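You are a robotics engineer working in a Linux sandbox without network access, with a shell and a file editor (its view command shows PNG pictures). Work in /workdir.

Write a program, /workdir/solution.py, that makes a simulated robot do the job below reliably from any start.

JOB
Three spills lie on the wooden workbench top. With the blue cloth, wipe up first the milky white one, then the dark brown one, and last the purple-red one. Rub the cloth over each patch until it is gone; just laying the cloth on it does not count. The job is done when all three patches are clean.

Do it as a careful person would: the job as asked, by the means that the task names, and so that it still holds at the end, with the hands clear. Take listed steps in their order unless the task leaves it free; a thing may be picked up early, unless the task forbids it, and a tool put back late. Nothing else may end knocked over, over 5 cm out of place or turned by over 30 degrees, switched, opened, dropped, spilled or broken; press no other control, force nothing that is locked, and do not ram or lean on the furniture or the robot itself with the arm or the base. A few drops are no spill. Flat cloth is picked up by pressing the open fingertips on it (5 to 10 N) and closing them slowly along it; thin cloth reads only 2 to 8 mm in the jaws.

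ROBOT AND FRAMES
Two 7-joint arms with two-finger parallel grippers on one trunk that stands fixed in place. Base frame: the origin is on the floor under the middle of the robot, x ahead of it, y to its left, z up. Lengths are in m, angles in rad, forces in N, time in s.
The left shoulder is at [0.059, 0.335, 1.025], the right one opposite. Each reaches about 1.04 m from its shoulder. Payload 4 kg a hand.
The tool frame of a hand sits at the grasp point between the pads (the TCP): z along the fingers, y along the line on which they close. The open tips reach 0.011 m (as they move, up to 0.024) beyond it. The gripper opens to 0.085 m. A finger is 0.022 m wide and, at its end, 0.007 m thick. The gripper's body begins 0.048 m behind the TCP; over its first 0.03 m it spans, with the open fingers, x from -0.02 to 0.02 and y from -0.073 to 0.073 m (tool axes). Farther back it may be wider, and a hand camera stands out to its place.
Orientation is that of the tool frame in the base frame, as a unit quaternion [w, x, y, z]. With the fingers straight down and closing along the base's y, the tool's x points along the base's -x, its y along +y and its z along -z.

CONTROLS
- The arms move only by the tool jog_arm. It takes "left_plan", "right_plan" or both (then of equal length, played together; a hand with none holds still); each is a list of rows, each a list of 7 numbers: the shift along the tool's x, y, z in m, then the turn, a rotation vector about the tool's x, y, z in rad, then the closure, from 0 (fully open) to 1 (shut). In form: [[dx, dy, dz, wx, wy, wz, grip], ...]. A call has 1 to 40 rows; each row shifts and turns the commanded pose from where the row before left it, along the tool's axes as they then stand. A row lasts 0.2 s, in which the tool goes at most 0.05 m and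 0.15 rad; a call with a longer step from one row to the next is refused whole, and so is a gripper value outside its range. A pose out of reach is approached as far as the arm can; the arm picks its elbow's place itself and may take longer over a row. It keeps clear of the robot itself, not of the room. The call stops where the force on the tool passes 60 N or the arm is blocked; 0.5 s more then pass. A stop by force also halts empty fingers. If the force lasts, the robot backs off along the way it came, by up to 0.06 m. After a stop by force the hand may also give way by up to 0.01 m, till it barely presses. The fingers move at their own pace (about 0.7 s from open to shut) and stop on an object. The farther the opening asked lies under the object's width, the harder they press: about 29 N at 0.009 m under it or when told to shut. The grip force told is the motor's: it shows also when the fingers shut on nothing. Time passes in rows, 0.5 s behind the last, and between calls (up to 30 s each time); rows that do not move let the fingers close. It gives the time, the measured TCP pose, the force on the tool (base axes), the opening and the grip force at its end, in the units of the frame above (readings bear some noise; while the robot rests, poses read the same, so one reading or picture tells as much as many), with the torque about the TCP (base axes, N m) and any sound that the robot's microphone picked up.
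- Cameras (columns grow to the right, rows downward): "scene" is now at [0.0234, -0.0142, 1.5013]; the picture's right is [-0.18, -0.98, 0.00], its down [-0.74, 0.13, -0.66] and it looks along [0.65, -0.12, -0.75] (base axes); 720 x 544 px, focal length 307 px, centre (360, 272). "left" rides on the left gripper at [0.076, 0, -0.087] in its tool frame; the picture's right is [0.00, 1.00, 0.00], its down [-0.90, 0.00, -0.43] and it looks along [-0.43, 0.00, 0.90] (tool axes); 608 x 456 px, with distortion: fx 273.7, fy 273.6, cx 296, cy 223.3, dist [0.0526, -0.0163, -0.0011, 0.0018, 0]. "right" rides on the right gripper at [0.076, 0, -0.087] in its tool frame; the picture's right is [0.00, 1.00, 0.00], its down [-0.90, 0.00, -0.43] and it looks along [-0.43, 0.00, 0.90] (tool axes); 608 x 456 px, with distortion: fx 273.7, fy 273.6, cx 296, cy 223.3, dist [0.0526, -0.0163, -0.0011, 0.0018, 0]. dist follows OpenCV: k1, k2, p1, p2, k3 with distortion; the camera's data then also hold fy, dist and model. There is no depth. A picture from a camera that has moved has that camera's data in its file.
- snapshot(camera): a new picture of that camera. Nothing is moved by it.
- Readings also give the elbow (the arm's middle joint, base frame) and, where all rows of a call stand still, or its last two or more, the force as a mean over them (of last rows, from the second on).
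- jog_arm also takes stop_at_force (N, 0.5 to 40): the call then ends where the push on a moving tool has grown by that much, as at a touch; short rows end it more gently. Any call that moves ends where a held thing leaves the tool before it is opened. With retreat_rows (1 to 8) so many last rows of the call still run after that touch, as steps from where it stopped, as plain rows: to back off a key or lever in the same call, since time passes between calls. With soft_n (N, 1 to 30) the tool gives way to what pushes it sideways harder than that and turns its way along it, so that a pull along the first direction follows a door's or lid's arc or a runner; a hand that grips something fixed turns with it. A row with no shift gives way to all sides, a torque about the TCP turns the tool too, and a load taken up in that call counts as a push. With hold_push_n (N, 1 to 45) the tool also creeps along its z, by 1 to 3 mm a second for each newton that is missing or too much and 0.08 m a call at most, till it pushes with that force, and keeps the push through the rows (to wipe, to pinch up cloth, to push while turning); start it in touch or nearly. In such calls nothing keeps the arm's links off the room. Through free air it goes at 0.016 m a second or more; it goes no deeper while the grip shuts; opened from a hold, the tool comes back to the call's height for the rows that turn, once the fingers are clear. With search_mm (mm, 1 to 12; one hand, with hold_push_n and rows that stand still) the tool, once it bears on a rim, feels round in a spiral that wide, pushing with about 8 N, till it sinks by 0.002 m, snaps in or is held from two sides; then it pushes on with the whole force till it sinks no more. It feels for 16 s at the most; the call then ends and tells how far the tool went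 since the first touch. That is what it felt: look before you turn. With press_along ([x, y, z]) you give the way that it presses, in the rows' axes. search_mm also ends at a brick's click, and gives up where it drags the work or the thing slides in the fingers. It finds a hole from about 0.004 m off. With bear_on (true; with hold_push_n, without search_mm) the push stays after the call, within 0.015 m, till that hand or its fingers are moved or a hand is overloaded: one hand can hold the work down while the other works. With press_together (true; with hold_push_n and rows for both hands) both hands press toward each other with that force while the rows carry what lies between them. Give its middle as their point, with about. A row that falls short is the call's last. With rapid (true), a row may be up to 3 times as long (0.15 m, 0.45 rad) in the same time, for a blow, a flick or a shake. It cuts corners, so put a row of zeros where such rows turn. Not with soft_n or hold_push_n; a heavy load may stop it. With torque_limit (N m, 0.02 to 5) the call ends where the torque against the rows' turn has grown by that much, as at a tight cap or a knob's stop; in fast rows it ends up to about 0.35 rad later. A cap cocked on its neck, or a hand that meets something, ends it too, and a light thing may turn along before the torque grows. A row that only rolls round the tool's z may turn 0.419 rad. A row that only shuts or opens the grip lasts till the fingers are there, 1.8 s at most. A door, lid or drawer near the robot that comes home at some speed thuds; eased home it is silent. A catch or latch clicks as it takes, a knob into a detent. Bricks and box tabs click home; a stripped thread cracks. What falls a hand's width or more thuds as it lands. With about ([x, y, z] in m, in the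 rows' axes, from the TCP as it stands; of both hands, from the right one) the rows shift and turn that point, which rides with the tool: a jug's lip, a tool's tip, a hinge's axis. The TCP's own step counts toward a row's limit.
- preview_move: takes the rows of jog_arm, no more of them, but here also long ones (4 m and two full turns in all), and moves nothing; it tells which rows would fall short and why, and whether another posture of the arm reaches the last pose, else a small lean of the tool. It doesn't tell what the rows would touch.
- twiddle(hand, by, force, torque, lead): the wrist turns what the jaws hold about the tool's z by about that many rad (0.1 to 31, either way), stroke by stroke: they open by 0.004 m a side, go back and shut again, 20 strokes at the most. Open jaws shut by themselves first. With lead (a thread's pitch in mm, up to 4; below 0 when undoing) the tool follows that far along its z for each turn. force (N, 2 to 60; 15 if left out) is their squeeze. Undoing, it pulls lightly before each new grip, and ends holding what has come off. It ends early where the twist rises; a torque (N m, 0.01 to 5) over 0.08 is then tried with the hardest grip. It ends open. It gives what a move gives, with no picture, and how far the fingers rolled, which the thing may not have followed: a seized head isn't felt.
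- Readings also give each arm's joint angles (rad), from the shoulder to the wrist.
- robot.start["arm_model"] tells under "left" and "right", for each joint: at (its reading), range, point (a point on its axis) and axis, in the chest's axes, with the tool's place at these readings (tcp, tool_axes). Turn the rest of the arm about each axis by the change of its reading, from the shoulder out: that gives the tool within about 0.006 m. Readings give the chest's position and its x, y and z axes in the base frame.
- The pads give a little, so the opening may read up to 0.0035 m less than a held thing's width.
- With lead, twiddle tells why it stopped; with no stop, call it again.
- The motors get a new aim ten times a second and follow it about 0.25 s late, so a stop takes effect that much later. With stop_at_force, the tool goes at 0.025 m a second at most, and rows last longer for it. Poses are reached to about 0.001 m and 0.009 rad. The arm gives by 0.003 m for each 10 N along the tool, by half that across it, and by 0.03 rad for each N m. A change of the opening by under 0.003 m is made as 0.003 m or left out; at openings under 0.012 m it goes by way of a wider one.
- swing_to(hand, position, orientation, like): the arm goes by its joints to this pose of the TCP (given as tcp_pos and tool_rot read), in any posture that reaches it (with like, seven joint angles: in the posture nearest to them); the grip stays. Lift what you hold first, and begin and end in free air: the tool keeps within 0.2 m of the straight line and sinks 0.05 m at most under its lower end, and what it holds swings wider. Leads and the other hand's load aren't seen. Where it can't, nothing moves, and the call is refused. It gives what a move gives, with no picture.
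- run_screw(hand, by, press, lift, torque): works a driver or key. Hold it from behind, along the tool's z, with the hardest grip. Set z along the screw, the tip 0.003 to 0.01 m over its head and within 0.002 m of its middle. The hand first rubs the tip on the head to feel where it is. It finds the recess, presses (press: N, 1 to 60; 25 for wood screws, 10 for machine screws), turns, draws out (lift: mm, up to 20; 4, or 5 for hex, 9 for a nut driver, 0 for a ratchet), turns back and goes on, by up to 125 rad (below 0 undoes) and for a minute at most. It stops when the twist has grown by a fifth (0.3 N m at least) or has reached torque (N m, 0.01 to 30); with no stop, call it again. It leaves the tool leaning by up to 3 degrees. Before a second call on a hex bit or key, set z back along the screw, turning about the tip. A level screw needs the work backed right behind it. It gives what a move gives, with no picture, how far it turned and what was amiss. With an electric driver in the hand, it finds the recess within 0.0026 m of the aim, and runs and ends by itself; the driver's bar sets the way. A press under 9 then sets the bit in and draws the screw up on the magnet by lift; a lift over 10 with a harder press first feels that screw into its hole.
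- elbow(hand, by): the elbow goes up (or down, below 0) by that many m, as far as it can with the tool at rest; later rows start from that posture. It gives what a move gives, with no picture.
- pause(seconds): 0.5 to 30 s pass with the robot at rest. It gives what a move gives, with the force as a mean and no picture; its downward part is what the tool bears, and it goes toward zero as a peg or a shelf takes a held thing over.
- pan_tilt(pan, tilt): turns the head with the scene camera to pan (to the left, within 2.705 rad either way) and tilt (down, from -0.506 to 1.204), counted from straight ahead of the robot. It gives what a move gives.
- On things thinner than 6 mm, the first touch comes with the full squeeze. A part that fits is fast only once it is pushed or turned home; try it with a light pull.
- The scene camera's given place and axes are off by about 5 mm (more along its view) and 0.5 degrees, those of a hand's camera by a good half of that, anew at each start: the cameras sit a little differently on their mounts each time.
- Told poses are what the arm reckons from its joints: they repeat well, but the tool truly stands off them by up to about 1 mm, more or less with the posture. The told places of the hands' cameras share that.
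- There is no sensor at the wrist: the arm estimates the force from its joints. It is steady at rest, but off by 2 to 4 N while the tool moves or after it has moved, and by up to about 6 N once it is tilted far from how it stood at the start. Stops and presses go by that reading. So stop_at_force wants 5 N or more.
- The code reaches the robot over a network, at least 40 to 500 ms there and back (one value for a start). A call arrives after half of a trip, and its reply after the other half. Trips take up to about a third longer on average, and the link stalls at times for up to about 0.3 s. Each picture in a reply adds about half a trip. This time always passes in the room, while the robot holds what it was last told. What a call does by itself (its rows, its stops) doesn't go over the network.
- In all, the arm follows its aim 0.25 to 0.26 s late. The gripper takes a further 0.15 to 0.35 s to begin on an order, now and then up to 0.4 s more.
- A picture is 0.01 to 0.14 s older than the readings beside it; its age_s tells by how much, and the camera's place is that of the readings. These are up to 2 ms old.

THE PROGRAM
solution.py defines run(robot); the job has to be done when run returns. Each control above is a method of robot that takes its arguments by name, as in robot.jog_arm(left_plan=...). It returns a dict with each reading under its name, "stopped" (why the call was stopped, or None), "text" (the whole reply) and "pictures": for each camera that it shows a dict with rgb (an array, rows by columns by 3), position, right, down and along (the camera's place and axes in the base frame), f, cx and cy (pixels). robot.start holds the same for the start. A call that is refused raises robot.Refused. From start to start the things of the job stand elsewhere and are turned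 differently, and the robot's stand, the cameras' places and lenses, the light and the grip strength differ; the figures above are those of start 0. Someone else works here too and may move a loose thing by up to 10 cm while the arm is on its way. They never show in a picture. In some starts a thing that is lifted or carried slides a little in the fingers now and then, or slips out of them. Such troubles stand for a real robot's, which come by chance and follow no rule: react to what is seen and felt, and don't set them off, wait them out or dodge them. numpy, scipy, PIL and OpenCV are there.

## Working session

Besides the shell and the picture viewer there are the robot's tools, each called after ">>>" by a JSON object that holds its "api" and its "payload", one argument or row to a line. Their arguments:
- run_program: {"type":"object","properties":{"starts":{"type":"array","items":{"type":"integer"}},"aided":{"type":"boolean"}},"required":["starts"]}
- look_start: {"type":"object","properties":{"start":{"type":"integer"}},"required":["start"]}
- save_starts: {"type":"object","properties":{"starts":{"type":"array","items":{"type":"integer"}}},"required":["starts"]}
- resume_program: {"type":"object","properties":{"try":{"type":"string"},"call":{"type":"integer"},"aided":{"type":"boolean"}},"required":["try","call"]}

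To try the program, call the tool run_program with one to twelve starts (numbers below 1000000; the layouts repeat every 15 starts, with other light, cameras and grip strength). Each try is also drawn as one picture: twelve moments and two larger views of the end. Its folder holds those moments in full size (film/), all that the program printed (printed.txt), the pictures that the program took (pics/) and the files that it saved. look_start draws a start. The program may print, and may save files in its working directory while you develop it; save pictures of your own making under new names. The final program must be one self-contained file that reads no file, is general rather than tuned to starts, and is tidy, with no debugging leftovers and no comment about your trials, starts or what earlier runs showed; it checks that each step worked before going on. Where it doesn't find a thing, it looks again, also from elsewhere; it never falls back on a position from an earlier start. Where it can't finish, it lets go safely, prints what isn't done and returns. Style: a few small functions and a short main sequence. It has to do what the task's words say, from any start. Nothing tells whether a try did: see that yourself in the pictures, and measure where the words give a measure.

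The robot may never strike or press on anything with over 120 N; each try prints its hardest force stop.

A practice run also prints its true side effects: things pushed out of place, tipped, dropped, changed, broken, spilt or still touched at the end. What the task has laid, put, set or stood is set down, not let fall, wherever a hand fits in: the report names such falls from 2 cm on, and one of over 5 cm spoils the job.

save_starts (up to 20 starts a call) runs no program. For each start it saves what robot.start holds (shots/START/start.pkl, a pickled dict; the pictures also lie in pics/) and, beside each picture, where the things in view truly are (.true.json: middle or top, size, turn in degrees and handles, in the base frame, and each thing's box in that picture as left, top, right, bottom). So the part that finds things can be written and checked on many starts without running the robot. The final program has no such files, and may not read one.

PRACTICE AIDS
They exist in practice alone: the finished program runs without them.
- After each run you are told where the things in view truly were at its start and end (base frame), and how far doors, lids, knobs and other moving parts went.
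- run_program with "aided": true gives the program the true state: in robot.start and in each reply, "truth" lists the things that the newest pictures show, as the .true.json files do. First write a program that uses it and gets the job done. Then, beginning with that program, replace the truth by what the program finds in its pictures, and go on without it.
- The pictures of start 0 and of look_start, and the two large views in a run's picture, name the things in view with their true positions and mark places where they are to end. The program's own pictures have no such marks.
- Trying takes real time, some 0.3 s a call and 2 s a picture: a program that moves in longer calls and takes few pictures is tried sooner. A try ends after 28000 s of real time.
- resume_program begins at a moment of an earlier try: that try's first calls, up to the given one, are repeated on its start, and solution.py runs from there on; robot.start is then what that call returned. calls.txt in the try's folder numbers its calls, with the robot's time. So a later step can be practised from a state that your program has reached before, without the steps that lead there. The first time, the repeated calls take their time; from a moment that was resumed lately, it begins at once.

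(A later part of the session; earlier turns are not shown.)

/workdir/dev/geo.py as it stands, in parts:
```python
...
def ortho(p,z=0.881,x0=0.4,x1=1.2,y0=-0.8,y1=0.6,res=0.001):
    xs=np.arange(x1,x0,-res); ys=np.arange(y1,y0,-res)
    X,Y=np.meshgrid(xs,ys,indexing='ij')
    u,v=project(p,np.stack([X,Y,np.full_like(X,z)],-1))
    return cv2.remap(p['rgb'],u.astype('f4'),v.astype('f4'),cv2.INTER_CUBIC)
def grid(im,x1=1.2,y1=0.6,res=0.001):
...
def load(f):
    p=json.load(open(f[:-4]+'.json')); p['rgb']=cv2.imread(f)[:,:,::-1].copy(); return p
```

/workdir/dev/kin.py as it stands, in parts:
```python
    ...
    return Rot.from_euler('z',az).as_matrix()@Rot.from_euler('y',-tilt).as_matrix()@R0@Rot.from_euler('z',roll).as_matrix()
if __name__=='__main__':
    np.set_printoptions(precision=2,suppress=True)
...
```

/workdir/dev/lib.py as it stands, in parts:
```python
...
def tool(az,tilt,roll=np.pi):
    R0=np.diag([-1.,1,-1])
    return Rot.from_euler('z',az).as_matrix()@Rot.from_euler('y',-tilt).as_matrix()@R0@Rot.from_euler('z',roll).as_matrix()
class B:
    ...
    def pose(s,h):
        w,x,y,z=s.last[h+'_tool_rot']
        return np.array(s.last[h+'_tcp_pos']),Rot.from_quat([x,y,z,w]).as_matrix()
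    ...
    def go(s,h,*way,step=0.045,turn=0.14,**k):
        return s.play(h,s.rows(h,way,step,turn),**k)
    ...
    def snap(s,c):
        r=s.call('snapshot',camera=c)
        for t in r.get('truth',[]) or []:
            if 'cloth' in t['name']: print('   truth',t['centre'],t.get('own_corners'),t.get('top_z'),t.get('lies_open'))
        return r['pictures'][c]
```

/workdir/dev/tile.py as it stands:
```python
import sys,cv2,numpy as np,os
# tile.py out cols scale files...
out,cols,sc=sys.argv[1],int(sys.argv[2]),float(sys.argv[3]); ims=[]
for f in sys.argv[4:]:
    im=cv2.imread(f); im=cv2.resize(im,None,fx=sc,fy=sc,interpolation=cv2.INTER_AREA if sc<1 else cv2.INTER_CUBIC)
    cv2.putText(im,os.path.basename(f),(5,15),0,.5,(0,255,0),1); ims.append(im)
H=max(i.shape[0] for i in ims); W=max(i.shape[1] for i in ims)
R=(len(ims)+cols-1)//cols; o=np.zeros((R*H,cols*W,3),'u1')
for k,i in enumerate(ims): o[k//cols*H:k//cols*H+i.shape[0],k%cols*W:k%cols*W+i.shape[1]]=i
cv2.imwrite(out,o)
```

>>> {"api": "resume_program", "payload": {
  "try": "004_start0",
  "call": 16,
  "aided": true
}}

```text
start 0: the program ran to its end; ended at 46 s after 13 calls; force stops 0; side effects: rag is still touched; rag was laid on the spill, not wiped over it; picture: runs/005_start0/film.png
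truly, at the start (base frame, m): microfibre cloth middle [0.792, -0.372, 0.883], its own corners [[0.669, -0.246, 0.883], [0.665, -0.485, 0.883], [0.906, -0.492, 0.883], [0.911, -0.253, 0.883]], 100% lying open
truly, at the end (base frame, m): microfibre cloth middle [0.737, 0.13, 1.046], its own corners [[0.701, 0.082, 0.955], [0.736, 0.111, 0.949], [0.746, 0.175, 0.995], [0.74, 0.191, 0.998]], 19% lying open; vice jaw middle [0.633, 0.67, 0.95], slid to -0.0 (shut 0.0, open 0.08); vice screw bar middle [0.558, 0.67, 0.926], turned to -0.0 degrees (shut 0.0, open 200.0); second tool chest drawer middle [1.014, 0.25, 1.091], slid to 0.0 (shut 0.0, open 0.215); top tool chest drawer middle [1.014, 0.25, 1.16], slid to 0.0 (shut 0.0, open 0.215); third tool chest drawer middle [1.014, 0.25, 1.021], slid to 0.0 (shut 0.0, open 0.215); bottom tool chest drawer middle [1.01, 0.25, 0.939], slid to 0.0 (shut 0.0, open 0.215); steel parts dish middle [1.088, 0.11, 1.251], turned -90.0 degrees; left workbench drawer middle [0.858, 0.373, 0.741], slid to 0.0 (shut 0.0, open 0.385); cross screwdriver middle [1.068, 0.37, 1.245], turned -60.0 degrees
truly, parts that move: vice screw bar turns from 0 (shut) to 200 (open) degrees: -0 at the start, -0 to -0 on the way, -0 at the end; vice jaw slides from 0 (shut) to 80 (open) mm: -0 at the start, -0 to -0 on the way, -0 at the end; right workbench drawer slides from 0 (shut) to 385 (open) mm: 0 at the start, 0 to 0 on the way, 0 at the end; bucket handle turns from 93 (shut) to -93 (open) degrees: 93 at the start, 93 to 93 on the way, 93 at the end; left workbench drawer slides from 0 (shut) to 385 (open) mm: 0 at the start, 0 to 0 on the way, 0 at the end; second tool chest drawer slides from 0 (shut) to 215 (open) mm: 0 at the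 start, 0 to 0 on the way, 0 at the end; third tool chest drawer slides from 0 (shut) to 215 (open) mm: 0 at the start, 0 to 0 on the way, 0 at the end; top tool chest drawer slides from 0 (shut) to 215 (open) mm: 0 at the start, 0 to 0 on the way, 0 at the end
t 33.0 left [0.6206, 0.4493, 1.0808] F [0.4, -0.9, 1.6] w 0.0852 0.1 q [-0.997, 0.654, -0.482, 1.461, -0.901, 1.185, 1.916] stop None
t 36.0 right [0.7213, 0.1183, 1.1212] F [-2.3, 3.0, -0.3] w 0.0068 29.1 q [0.489, 0.616, -0.192, 1.197, 0.279, 0.38, -0.197] stop None
   truth [0.742, 0.131, 1.059] [[0.681, 0.155, 0.967], [0.725, 0.105, 0.961], [0.774, 0.175, 1.004], [0.783, 0.186, 1.013]] 1.135 0.24
   truth [0.746, 0.127, 1.06] [[0.695, 0.132, 0.961], [0.737, 0.095, 0.963], [0.784, 0.164, 1.004], [0.792, 0.175, 1.013]] 1.136 0.23
t 39.0 right [0.7844, 0.2371, 0.926] F [0.6, 3.2, 0.0] w 0.0068 28.7 q [0.679, 1.096, -0.017, 0.845, 0.309, 0.253, -0.335] stop None
t 41.1 right [0.7856, 0.2372, 0.9162] F [-1.7, 1.1, 2.2] w 0.0068 28.7 q [0.686, 1.108, 0.002, 0.859, 0.307, 0.218, -0.351] stop stopped in row 8 (right hand): the force on the tool changed by as much as was asked; the commanded pose now lies on the row's line, as far along as the tool got
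     ["stopped in row 8 (right hand): the force on the tool changed by as much as was asked; the commanded pose now lies on the row's line, as far along as the tool got"]
   truth [0.809, 0.254, 0.897] [[0.757, 0.256, 0.887], [0.796, 0.222, 0.882], [0.829, 0.305, 0.886], [0.872, 0.337, 0.883]] 0.939 0.32
t 43.5 right [0.8525, 0.1434, 0.9126] F [-2.5, 5.4, 9.2] w 0.0068 28.7 q [0.415, 1.138, -0.269, 0.845, 0.34, 0.208, -0.096] stop None
   truth [0.865, 0.172, 0.896] [[0.769, 0.219, 0.883], [0.861, 0.132, 0.881], [0.86, 0.221, 0.886], [0.873, 0.272, 0.883]] 0.932 0.34
   truth [0.865, 0.172, 0.896] [[0.769, 0.219, 0.883], [0.862, 0.132, 0.881], [0.86, 0.221, 0.886], [0.873, 0.272, 0.883]] 0.932 0.34
t 46.0 right [0.7243, 0.1161, 1.1093] F [-0.9, 2.4, -0.6] w 0.0068 28.4 q [0.468, 0.635, -0.229, 1.185, 0.328, 0.401, -0.222] stop None
   truth [0.739, 0.128, 1.046] [[0.691, 0.089, 0.956], [0.747, 0.103, 0.951], [0.753, 0.171, 0.993], [0.746, 0.187, 0.996]] 1.122 0.2
   truth [0.738, 0.129, 1.046] [[0.7, 0.082, 0.956], [0.74, 0.107, 0.949], [0.747, 0.173, 0.994], [0.74, 0.19, 0.998]] 1.122 0.19
```

```bash
cd /workdir; ls runs/005_start0/pics/*.png;  python3 dev/tile.py dev/t.png 3 0.9 $(ls runs/005_start0/pics/*.png | tail -7)
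```

```text
runs/005_start0/pics/020_scene.png
runs/005_start0/pics/024_right.png
runs/005_start0/pics/025_left.png
runs/005_start0/pics/029_left.png
runs/005_start0/pics/031_left.png
runs/005_start0/pics/032_right.png
runs/005_start0/pics/034_right.png
runs/005_start0/pics/035_left.png
```

View /workdir/dev/t.png

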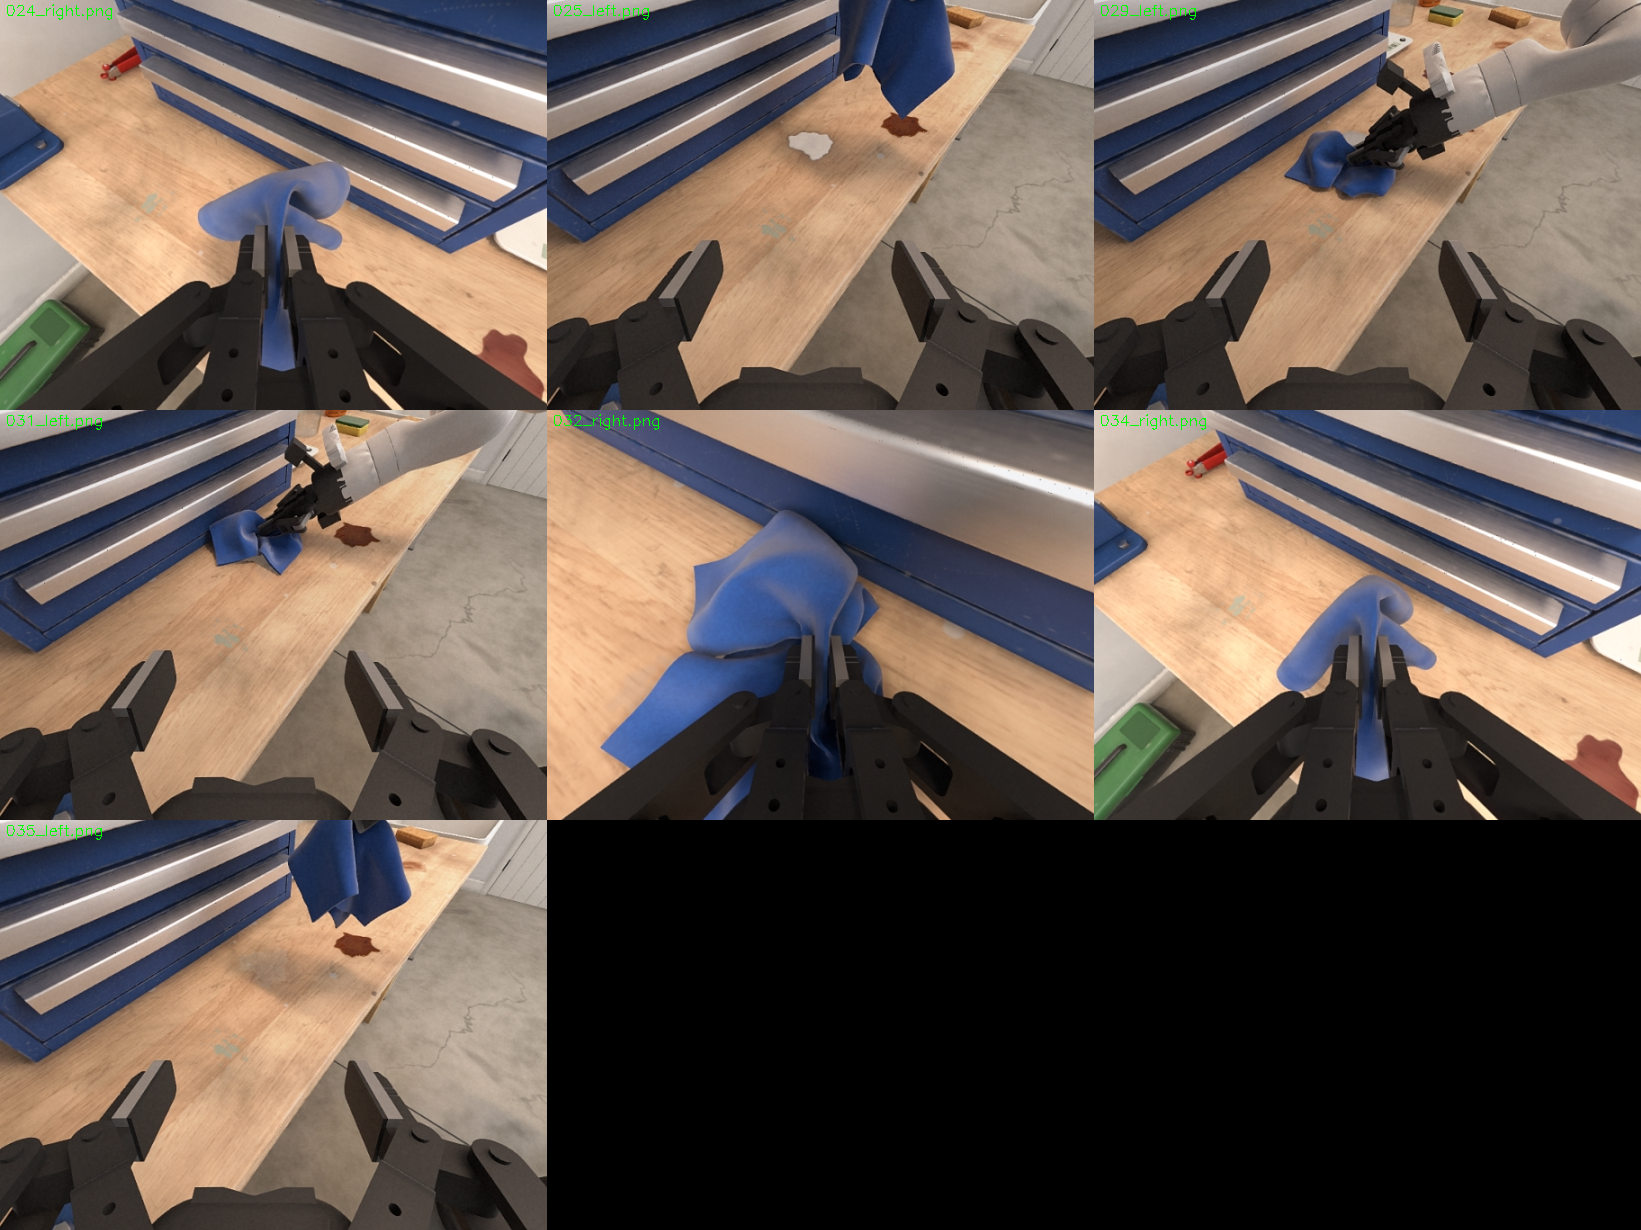

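```bash
cd /workdir; python3 -c "
import sys; sys.path.insert(0,'dev')
from geo import *
o=[]
for f in ['025_left','029_left','035_left']:
    p=load('runs/005_start0/pics/'+f+'.png')
    o.append(grid(ortho(p,x0=0.6,x1=1.0,y0=-0.1,y1=0.4),x1=1.0,y1=0.4))
p=load('runs/005_start0/pics/029_left.png')
z=cv2.resize(p['rgb'][20:240,190:490],(750,550),interpolation=cv2.INTER_CUBIC)
p=load('runs/005_start0/pics/031_left.png')
z2=cv2.resize(p['rgb'][0:220,190:490],(750,550),interpolation=cv2.INTER_CUBIC)
cv2.imwrite('dev/o.png',np.vstack([np.hstack(o)[:400,:1500],np.hstack([z,z2])])[:,:,::-1])
"
```

```text
(no output)
```

View /workdir/dev/o.png

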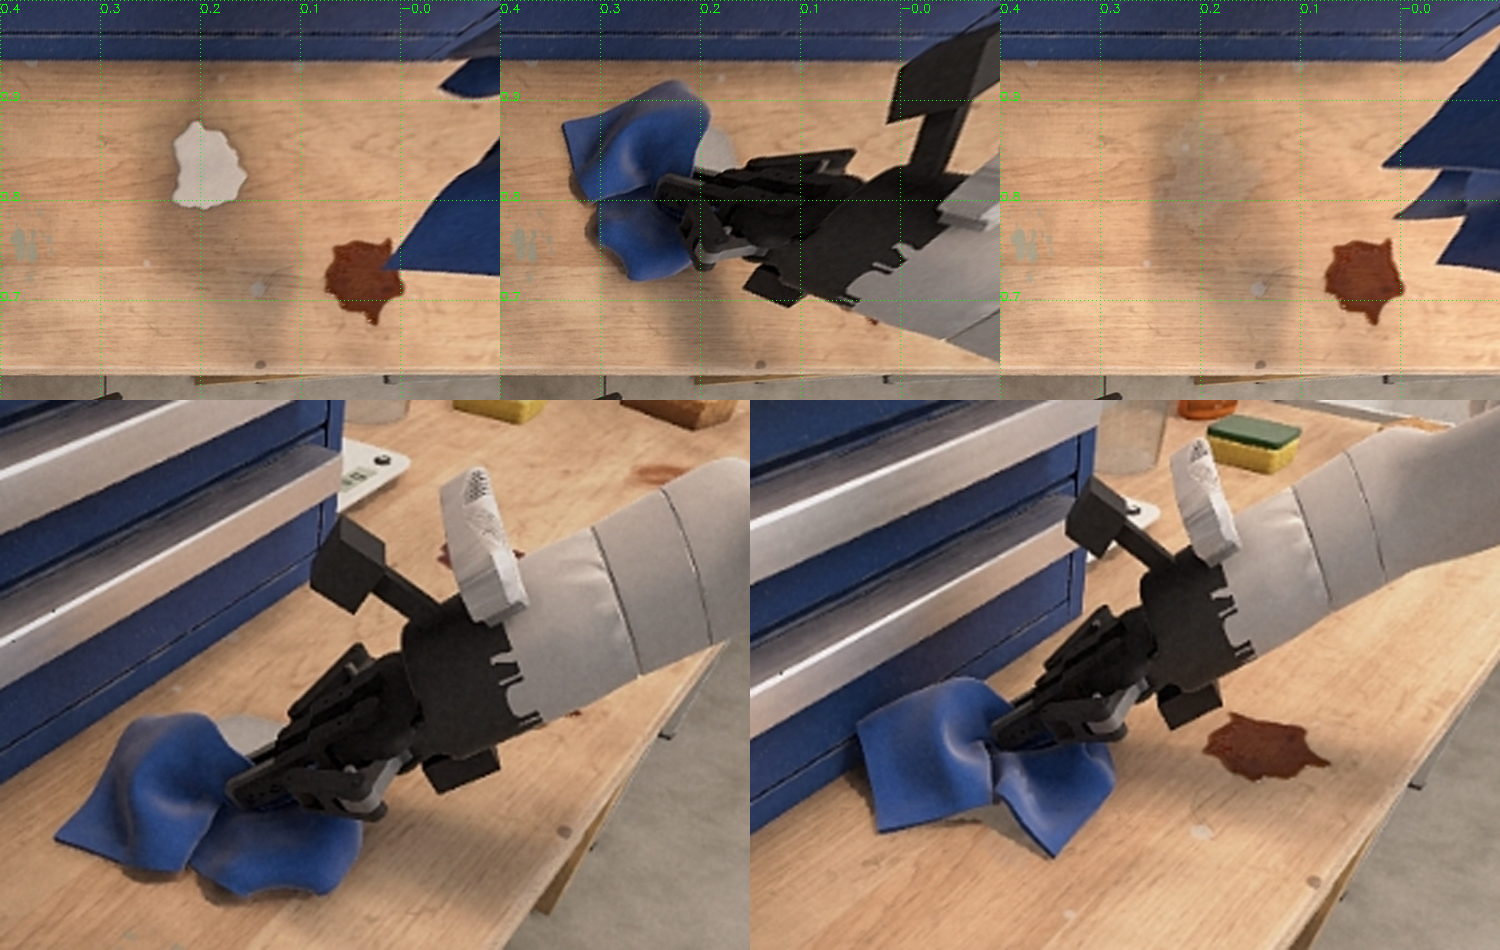

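```bash
cd /workdir; cat runs/005_start0/calls.txt | tail -5; cat > dev/e3.py <<'E'
def run(robot):
    b=B(robot)
    b.go('left',((0.45,0.50,1.15),tool(-0.5,0.5,-np.pi)))
    def look(w):
        az=np.arctan2(w[1]+0.335,w[0]-0.06)
        b.go('right',((w[0]-0.12,w[1]-0.18,1.12),tool(az*0.5,0.6)))
        b.snap('right')
    def rub(w,tilt,path):
        az=np.arctan2(w[1]+0.335,w[0]-0.06)
        Q=tool(az,np.radians(tilt))
        s=w+path[0]
        b.go('right',((*s,1.10),Q),((*s,0.93),Q),step=0.04)
        b.go('right',((*s,0.88),Q),step=0.004,stop_at_force=6)
        p,R=b.pose('right')
        dn=[float(x) for x in R.T@[0,0,-1]]
        b.go('right',*[((*(w+d),p[2]),None) for d in path[1:]],step=0.02,hold_push_n=10,press_along=dn)
        p,R=b.pose('right')
        b.go('right',((p[0],p[1],1.10),Q))
    one=np.array([[0,0.06],[0,-0.06]])
    ras=np.array([[0,0.06],[0,-0.06],[-0.03,-0.06],[-0.03,0.06],[0.02,0.06],[0.02,-0.06],[0,-0.06],[0,0.06]])
    w=np.array([0.83,0.195]); look(w); rub(w-[0.01,0],55,ras); look(w)
    w=np.array([0.722,0.035]); look(w); rub(w,35,one); look(w); rub(w,35,ras); look(w)
    w=np.array([0.825,-0.135]); look(w); rub(w,35,one); look(w); rub(w,35,ras); look(w)
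    b.snap('scene')
E
cat dev/lib.py dev/e3.py > solution.py
```

```text
25 43.5 s snapshot
26 43.6 s snapshot
27 46.0 s jog_arm
28 46.0 s snapshot
29 46.1 s snapshot
```

>>> {"api": "resume_program", "payload": {
  "try": "005_start0",
  "call": 29,
  "aided": true
}}

```text
start 0: the program ran to its end; ended at 130 s after 39 calls; force stops 0; side effects: rag is still touched; picture: runs/006_start0/film.png
truly, at the start (base frame, m): microfibre cloth middle [0.792, -0.372, 0.883], its own corners [[0.669, -0.246, 0.883], [0.665, -0.485, 0.883], [0.906, -0.492, 0.883], [0.911, -0.253, 0.883]], 100% lying open
truly, at the end (base frame, m): microfibre cloth middle [0.719, -0.315, 1.048], its own corners [[0.681, -0.292, 0.968], [0.703, -0.341, 0.958], [0.745, -0.306, 0.976], [0.776, -0.305, 0.99]], 20% lying open; vice screw bar middle [0.558, 0.67, 0.926], turned to -0.0 degrees (shut 0.0, open 200.0); vice jaw middle [0.633, 0.67, 0.95], slid to -0.0 (shut 0.0, open 0.08); sanding block middle [0.828, -0.59, 0.895], turned -20.0 degrees; kitchen scale tare button middle [1.002, -0.225, 0.899], slid to -0.0 (shut 0.0, open 0.002); sponge middle [1.0, -0.48, 0.896]; right workbench drawer middle [0.858, -0.272, 0.741], slid to 0.0 (shut 0.0, open 0.385)
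truly, parts that move: vice screw bar turns from 0 (shut) to 200 (open) degrees: -0 at the start, -0 to -0 on the way, -0 at the end; vice jaw slides from 0 (shut) to 80 (open) mm: -0 at the start, -0 to -0 on the way, -0 at the end; kitchen scale tare button slides from 0 (shut) to 2 (open) mm: -0 at the start, -0 to -0 on the way, -0 at the end; right workbench drawer slides from 0 (shut) to 385 (open) mm: 0 at the start, 0 to 0 on the way, 0 at the end; left workbench drawer slides from 0 (shut) to 385 (open) mm: 0 at the start, 0 to 0 on the way, 0 at the end; second tool chest drawer slides from 0 (shut) to 215 (open) mm: 0 at the start, 0 to 0 on the way, 0 at the end; third tool chest drawer slides from 0 (shut) to 215 (open) mm: 0 at the start, 0 to 0 on the way, 0 at the end; top tool chest drawer slides from 0 (shut) to 215 (open) mm: 0 at the start, 0 to 0 on the way, 0 at the end
.323, 0.957], [0.748, -0.293, 0.979], [0.764, -0.291, 0.989]] 1.123 0.21
t 108.4 right [0.8241, -0.0742, 0.93] F [0.3, 1.1, 1.4] w 0.0065 28.7 q [0.353, 0.909, 0.03, 0.981, 0.049, 0.651, -0.122] stop None
t 110.0 right [0.8252, -0.0739, 0.9244] F [-0.9, 1.2, 3.5] w 0.0065 28.9 q [0.356, 0.913, 0.033, 0.998, 0.051, 0.621, -0.127] stop stopped in row 5 (right hand): the force on the tool changed by as much as was asked; the commanded pose now lies on the row's line, as far along as the tool got
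     ["stopped in row 5 (right hand): the force on the tool changed by as much as was asked; the commanded pose now lies on the row's line, as far along as the tool got"]
t 111.9 right [0.8261, -0.1894, 0.9202] F [-0.6, 6.1, 7.6] w 0.0065 28.5 q [0.101, 0.85, -0.106, 1.155, 0.014, 0.522, 0.101] stop None
t 113.2 right [0.8264, -0.1937, 1.0907] F [-0.3, 2.4, -0.9] w 0.0065 29.2 q [0.127, 0.768, -0.084, 0.745, 0.023, 1.035, 0.077] stop None
t 114.7 right [0.7052, -0.3159, 1.1203] F [-1.2, 1.1, 0.8] w 0.0065 28.9 q [-0.094, 0.394, -0.108, 1.3, -0.056, 0.853, 0.169] stop None
   truth [0.72, -0.304, 1.049] [[0.674, -0.275, 0.972], [0.717, -0.314, 0.959], [0.754, -0.263, 0.99], [0.778, -0.264, 1.001]] 1.123 0.2
t 117.8 right [0.828, -0.0759, 0.9314] F [-1.5, 0.2, 0.9] w 0.0065 29.5 q [0.333, 0.911, -0.016, 0.977, 0.113, 0.642, -0.164] stop None
t 119.5 right [0.8277, -0.0753, 0.9227] F [-1.6, 0.1, 2.3] w 0.0065 29.0 q [0.333, 0.916, -0.014, 1.004, 0.115, 0.604, -0.166] stop stopped in row 6 (right hand): the force on the tool changed by as much as was asked; the commanded pose now lies on the row's line, as far along as the tool got
     ["stopped in row 6 (right hand): the force on the tool changed by as much as was asked; the commanded pose now lies on the row's line, as far along as the tool got"]
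t 126.2 right [0.8266, -0.0806, 0.9158] F [-0.7, -4.7, 10.1] w 0.0065 28.3 q [0.34, 0.915, 0.012, 1.03, 0.087, 0.574, -0.147] stop None
t 127.9 right [0.8266, -0.076, 1.0897] F [-1.3, 0.8, -0.4] w 0.0065 28.9 q [0.328, 0.881, -0.019, 0.518, 0.058, 1.148, -0.087] stop None
t 129.9 right [0.7065, -0.3154, 1.1199] F [-1.2, 2.4, -0.1] w 0.0065 28.9 q [-0.075, 0.398, -0.08, 1.295, -0.07, 0.859, 0.178] stop None
   truth [0.72, -0.305, 1.049] [[0.677, -0.279, 0.971], [0.714, -0.319, 0.958], [0.75, -0.277, 0.982], [0.779, -0.281, 0.994]] 1.122 0.2
   truth [0.719, -0.31, 1.048] [[0.679, -0.285, 0.969], [0.708, -0.328, 0.957], [0.747, -0.291, 0.978], [0.779, -0.295, 0.991]] 1.122 0.2
```

```bash
cd /workdir; grep -v -e truth -e '\["stopped' runs/006_start0/printed.txt | cut -c1-150; ls runs/006_start0/pics/*.png;  python3 dev/tile.py dev/t.png 3 0.9 $(ls runs/006_start0/pics/*right.png | tail -8) $(ls runs/006_start0/pics/*scene.png | tail -1)
```

```text
t 48.1 left [0.4491, 0.5007, 1.1502] F [0.4, -1.0, 1.3] w 0.0852 0.1 q [-0.99, 0.105, -0.269, 1.539, -0.45, 1.339, 1.292] stop None
t 49.7 right [0.7107, 0.0145, 1.1215] F [-1.4, 0.8, -0.1] w 0.0068 28.1 q [0.478, 0.644, -0.141, 0.887, 0.262, 1.037, -0.325] stop None
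t 52.5 right [0.8077, 0.2284, 1.0988] F [0.4, 1.5, -1.9] w 0.0065 29.3 q [0.66, 1.192, -0.183, 0.047, 0.272, 0.984, -0.113] stop None
     ['right hand out of reach, approached as far as the arm can: row 7 (row 7: joint 4 at its end (1 is at the shoulder); short by 0.03 m and 0.052 r
t 61.0 right [0.8152, 0.249, 0.9425] F [-1.3, 1.0, 1.1] w 0.0065 28.4 q [0.646, 1.197, -0.112, 0.56, 0.305, 0.443, -0.25] stop None
t 63.8 right [0.8175, 0.2532, 0.9154] F [1.0, 1.7, 2.7] w 0.0065 28.6 q [0.653, 1.234, -0.087, 0.574, 0.309, 0.38, -0.272] stop stopped in row 11 (rig
t 70.5 right [0.8233, 0.2518, 0.91] F [-1.1, -2.6, 9.8] w 0.0068 28.8 q [0.667, 1.25, -0.012, 0.557, 0.182, 0.37, -0.199] stop None
t 72.6 right [0.8203, 0.2539, 1.0477] F [0.8, 2.1, -0.5] w 0.0065 28.4 q [0.667, 1.279, -0.079, 0.035, 0.138, 0.874, -0.075] stop None
     ['right hand out of reach, approached as far as the arm can: row 5 (row 5: joint 4 at its end (1 is at the shoulder); short by 0.038 m and 0.0 ra
t 75.8 right [0.71, 0.0156, 1.1209] F [-1.1, 1.4, -0.1] w 0.0065 28.9 q [0.548, 0.644, 0.01, 0.876, 0.147, 1.045, -0.276] stop None
t 77.5 right [0.6026, -0.1453, 1.1198] F [-0.5, 2.0, -0.6] w 0.0065 29.2 q [0.353, 0.215, -0.003, 1.552, 0.08, 0.777, -0.14] stop None
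t 81.3 right [0.723, 0.0943, 0.9289] F [-0.7, 2.2, -1.0] w 0.0065 28.9 q [0.564, 0.859, -0.049, 1.096, 0.147, 0.578, -0.176] stop None
t 83.0 right [0.723, 0.0949, 0.9198] F [-0.2, 1.5, 2.3] w 0.0065 29.2 q [0.567, 0.867, -0.044, 1.112, 0.148, 0.552, -0.182] stop stopped in row 6 (rig
t 84.8 right [0.7226, -0.0205, 0.9156] F [0.5, 6.4, 7.8] w 0.0065 29.2 q [0.318, 0.754, -0.166, 1.388, 0.131, 0.386, 0.0] stop None
t 86.3 right [0.7236, -0.023, 1.0927] F [-1.2, 1.3, -1.4] w 0.0065 29.1 q [0.316, 0.634, -0.197, 1.0, 0.099, 0.927, 0.031] stop None
t 88.1 right [0.6031, -0.1458, 1.1203] F [-0.5, 1.2, -0.6] w 0.0065 28.9 q [0.264, 0.22, -0.113, 1.545, 0.122, 0.782, -0.168] stop None
t 91.2 right [0.7224, 0.0948, 0.9295] F [-0.1, 1.1, 0.5] w 0.0065 29.1 q [0.538, 0.862, -0.108, 1.094, 0.232, 0.586, -0.232] stop None
t 93.0 right [0.723, 0.0948, 0.9217] F [-1.0, 0.5, 2.1] w 0.0065 28.1 q [0.543, 0.867, -0.098, 1.115, 0.236, 0.552, -0.243] stop stopped in row 6 (rig
t 99.7 right [0.724, 0.0908, 0.915] F [-2.9, -3.5, 10.8] w 0.0065 28.5 q [0.552, 0.871, -0.068, 1.127, 0.195, 0.534, -0.209] stop None
t 101.2 right [0.7225, 0.0949, 1.0896] F [0.3, 1.5, -1.3] w 0.0065 28.9 q [0.543, 0.796, -0.12, 0.698, 0.15, 1.054, -0.119] stop None
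t 103.5 right [0.6027, -0.1451, 1.1206] F [0.0, 2.5, -0.5] w 0.0065 29.0 q [0.307, 0.218, -0.063, 1.543, 0.105, 0.785, -0.152] stop None
t 105.2 right [0.7045, -0.316, 1.1192] F [-1.4, 2.2, -1.3] w 0.0065 28.8 q [-0.037, 0.386, -0.026, 1.314, -0.094, 0.843, 0.18] stop None
t 108.4 right [0.8241, -0.0742, 0.93] F [0.3, 1.1, 1.4] w 0.0065 28.7 q [0.353, 0.909, 0.03, 0.981, 0.049, 0.651, -0.122] stop None
t 110.0 right [0.8252, -0.0739, 0.9244] F [-0.9, 1.2, 3.5] w 0.0065 28.9 q [0.356, 0.913, 0.033, 0.998, 0.051, 0.621, -0.127] stop stopped in row 5 (r
t 111.9 right [0.8261, -0.1894, 0.9202] F [-0.6, 6.1, 7.6] w 0.0065 28.5 q [0.101, 0.85, -0.106, 1.155, 0.014, 0.522, 0.101] stop None
t 113.2 right [0.8264, -0.1937, 1.0907] F [-0.3, 2.4, -0.9] w 0.0065 29.2 q [0.127, 0.768, -0.084, 0.745, 0.023, 1.035, 0.077] stop None
t 114.7 right [0.7052, -0.3159, 1.1203] F [-1.2, 1.1, 0.8] w 0.0065 28.9 q [-0.094, 0.394, -0.108, 1.3, -0.056, 0.853, 0.169] stop None
t 117.8 right [0.828, -0.0759, 0.9314] F [-1.5, 0.2, 0.9] w 0.0065 29.5 q [0.333, 0.911, -0.016, 0.977, 0.113, 0.642, -0.164] stop None
t 119.5 right [0.8277, -0.0753, 0.9227] F [-1.6, 0.1, 2.3] w 0.0065 29.0 q [0.333, 0.916, -0.014, 1.004, 0.115, 0.604, -0.166] stop stopped in row 6 (
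t 126.2 right [0.8266, -0.0806, 0.9158] F [-0.7, -4.7, 10.1] w 0.0065 28.3 q [0.34, 0.915, 0.012, 1.03, 0.087, 0.574, -0.147] stop None
t 127.9 right [0.8266, -0.076, 1.0897] F [-1.3, 0.8, -0.4] w 0.0065 28.9 q [0.328, 0.881, -0.019, 0.518, 0.058, 1.148, -0.087] stop None
t 129.9 right [0.7065, -0.3154, 1.1199] F [-1.2, 2.4, -0.1] w 0.0065 28.9 q [-0.075, 0.398, -0.08, 1.295, -0.07, 0.859, 0.178] stop None
runs/006_start0/pics/037_left.png
runs/006_start0/pics/041_right.png
runs/006_start0/pics/052_right.png
runs/006_start0/pics/054_right.png
runs/006_start0/pics/062_right.png
runs/006_start0/pics/070_right.png
runs/006_start0/pics/073_right.png
runs/006_start0/pics/080_right.png
runs/006_start0/pics/088_right.png
runs/006_start0/pics/089_scene.png
```

View /workdir/dev/t.png

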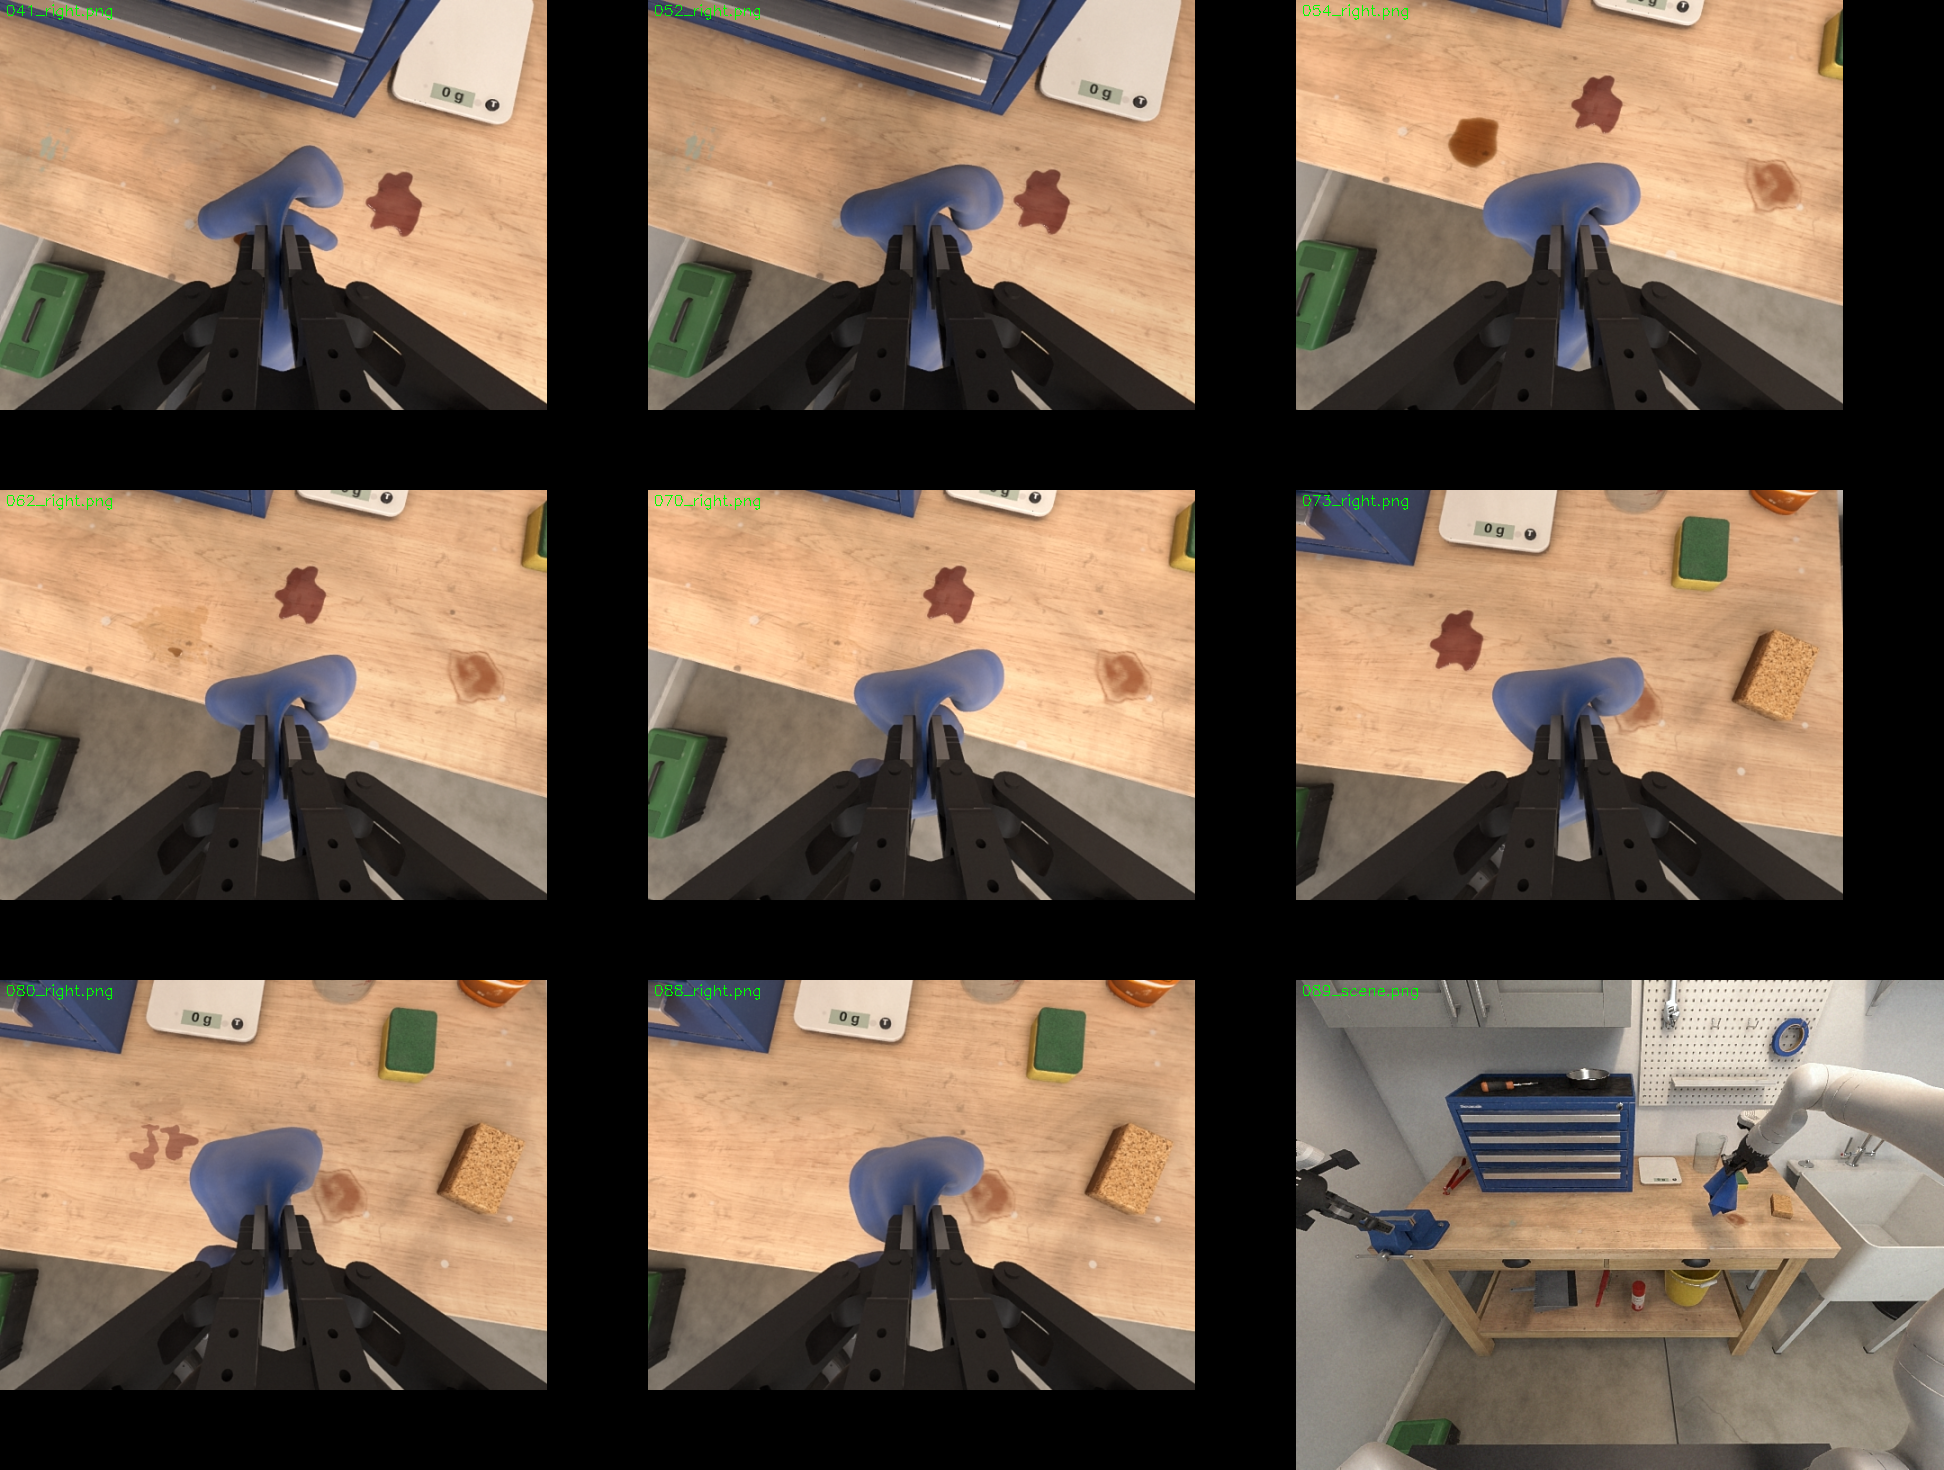

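```bash
cd /workdir; ls -l --time-style=full-iso runs/006_start0/ runs/006_start0/pics/*.png | cut -c24-; grep truth runs/006_start0/printed.txt | cut -c1-160; cat > dev/enh.py <<'E'
import sys; sys.path.insert(0,'dev')
from geo import *
def crop(f,c,h=0.11):
    p=load(f); o=ortho(p,x0=c[0]-h,x1=c[0]+h,y0=c[1]-h,y1=c[1]+h)[:int(2000*h),:int(2000*h)]
    L=np.log(cv2.GaussianBlur(o.astype('f4'),(0,0),1.5)+3)
    a=L[...,0]-L[...,2]; b=L[...,1]-(L[...,0]+L[...,2])/2; l=L.mean(-1)
    g=lambda x,s: np.repeat(np.clip(128+(x-np.median(x))*s,0,255).astype('u1')[...,None],3,-1)
    return np.vstack([o,g(l,600),g(a,900),g(b,2000)])
if __name__=='__main__':
    r='runs/006_start0/pics/'
    W=(0.83,0.195);B=(0.722,0.035);P=(0.825,-0.135)
    o=[crop(r+f+'.png',c) for f,c in [('041_right',W),('052_right',W),('054_right',B),('062_right',B),('070_right',B),('080_right',P),('088_right',P)]]
    cv2.imwrite('dev/o.png',np.hstack(o)[:,:,::-1])
E
python3 dev/enh.py
```

```text
t 430226 1970-01-01 00:00:00.000000000 +0000 runs/006_start0/pics/037_left.png
t 382737 1970-01-01 00:00:00.000000000 +0000 runs/006_start0/pics/041_right.png
t 376899 1970-01-01 00:00:00.000000000 +0000 runs/006_start0/pics/052_right.png
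t 365895 1970-01-01 00:00:00.000000000 +0000 runs/006_start0/pics/054_right.png
t 365295 1970-01-01 00:00:00.000000000 +0000 runs/006_start0/pics/062_right.png
t 367506 1970-01-01 00:00:00.000000000 +0000 runs/006_start0/pics/070_right.png
t 369521 1970-01-01 00:00:00.000000000 +0000 runs/006_start0/pics/073_right.png
t 370942 1970-01-01 00:00:00.000000000 +0000 runs/006_start0/pics/080_right.png
t 371237 1970-01-01 00:00:00.000000000 +0000 runs/006_start0/pics/088_right.png
t 653132 1970-01-01 00:00:00.000000000 +0000 runs/006_start0/pics/089_scene.png



t    1253 1970-01-01 00:00:00.000000000 +0000 calls.txt
t    4096 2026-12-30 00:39:53.921676781 +0000 film
t 1438901 1970-01-01 00:00:00.000000000 +0000 film.png
t    4096 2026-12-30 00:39:23.635413747 +0000 pics
t    7228 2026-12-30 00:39:23.645675674 +0000 printed.txt
t    3347 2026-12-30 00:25:43.452970154 +0000 solution.py
   truth [0.719, 0.015, 1.052] [[0.644, 0.003, 0.975], [0.699, -0.013, 0.962], [0.753, 0.043, 0.986], [0.761, 0.054, 0.99]] 1.126 0.2
   truth [0.719, 0.015, 1.051] [[0.64, 0.013, 0.975], [0.709, -0.011, 0.962], [0.758, 0.037, 0.981], [0.764, 0.037, 0.989]] 1.125 0.22
   truth [0.612, -0.141, 1.05] [[0.532, -0.135, 0.974], [0.609, -0.163, 0.96], [0.653, -0.109, 0.984], [0.661, -0.11, 0.992]] 1.123 0.23
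   truth [0.612, -0.147, 1.049] [[0.549, -0.132, 0.974], [0.593, -0.167, 0.959], [0.646, -0.131, 0.979], [0.66, -0.131, 0.986]] 1.124 0.2
   truth [0.615, -0.144, 1.049] [[0.566, -0.117, 0.972], [0.599, -0.174, 0.96], [0.648, -0.127, 0.978], [0.663, -0.125, 0.989]] 1.124 0.2
   truth [0.714, -0.311, 1.049] [[0.648, -0.278, 0.978], [0.69, -0.323, 0.957], [0.748, -0.293, 0.979], [0.764, -0.291, 0.989]] 1.123 0.21
   truth [0.72, -0.304, 1.049] [[0.674, -0.275, 0.972], [0.717, -0.314, 0.959], [0.754, -0.263, 0.99], [0.778, -0.264, 1.001]] 1.123 0.2
   truth [0.72, -0.305, 1.049] [[0.677, -0.279, 0.971], [0.714, -0.319, 0.958], [0.75, -0.277, 0.982], [0.779, -0.281, 0.994]] 1.122 0.2
   truth [0.719, -0.31, 1.048] [[0.679, -0.285, 0.969], [0.708, -0.328, 0.957], [0.747, -0.291, 0.978], [0.779, -0.295, 0.991]] 1.122 0.2
```

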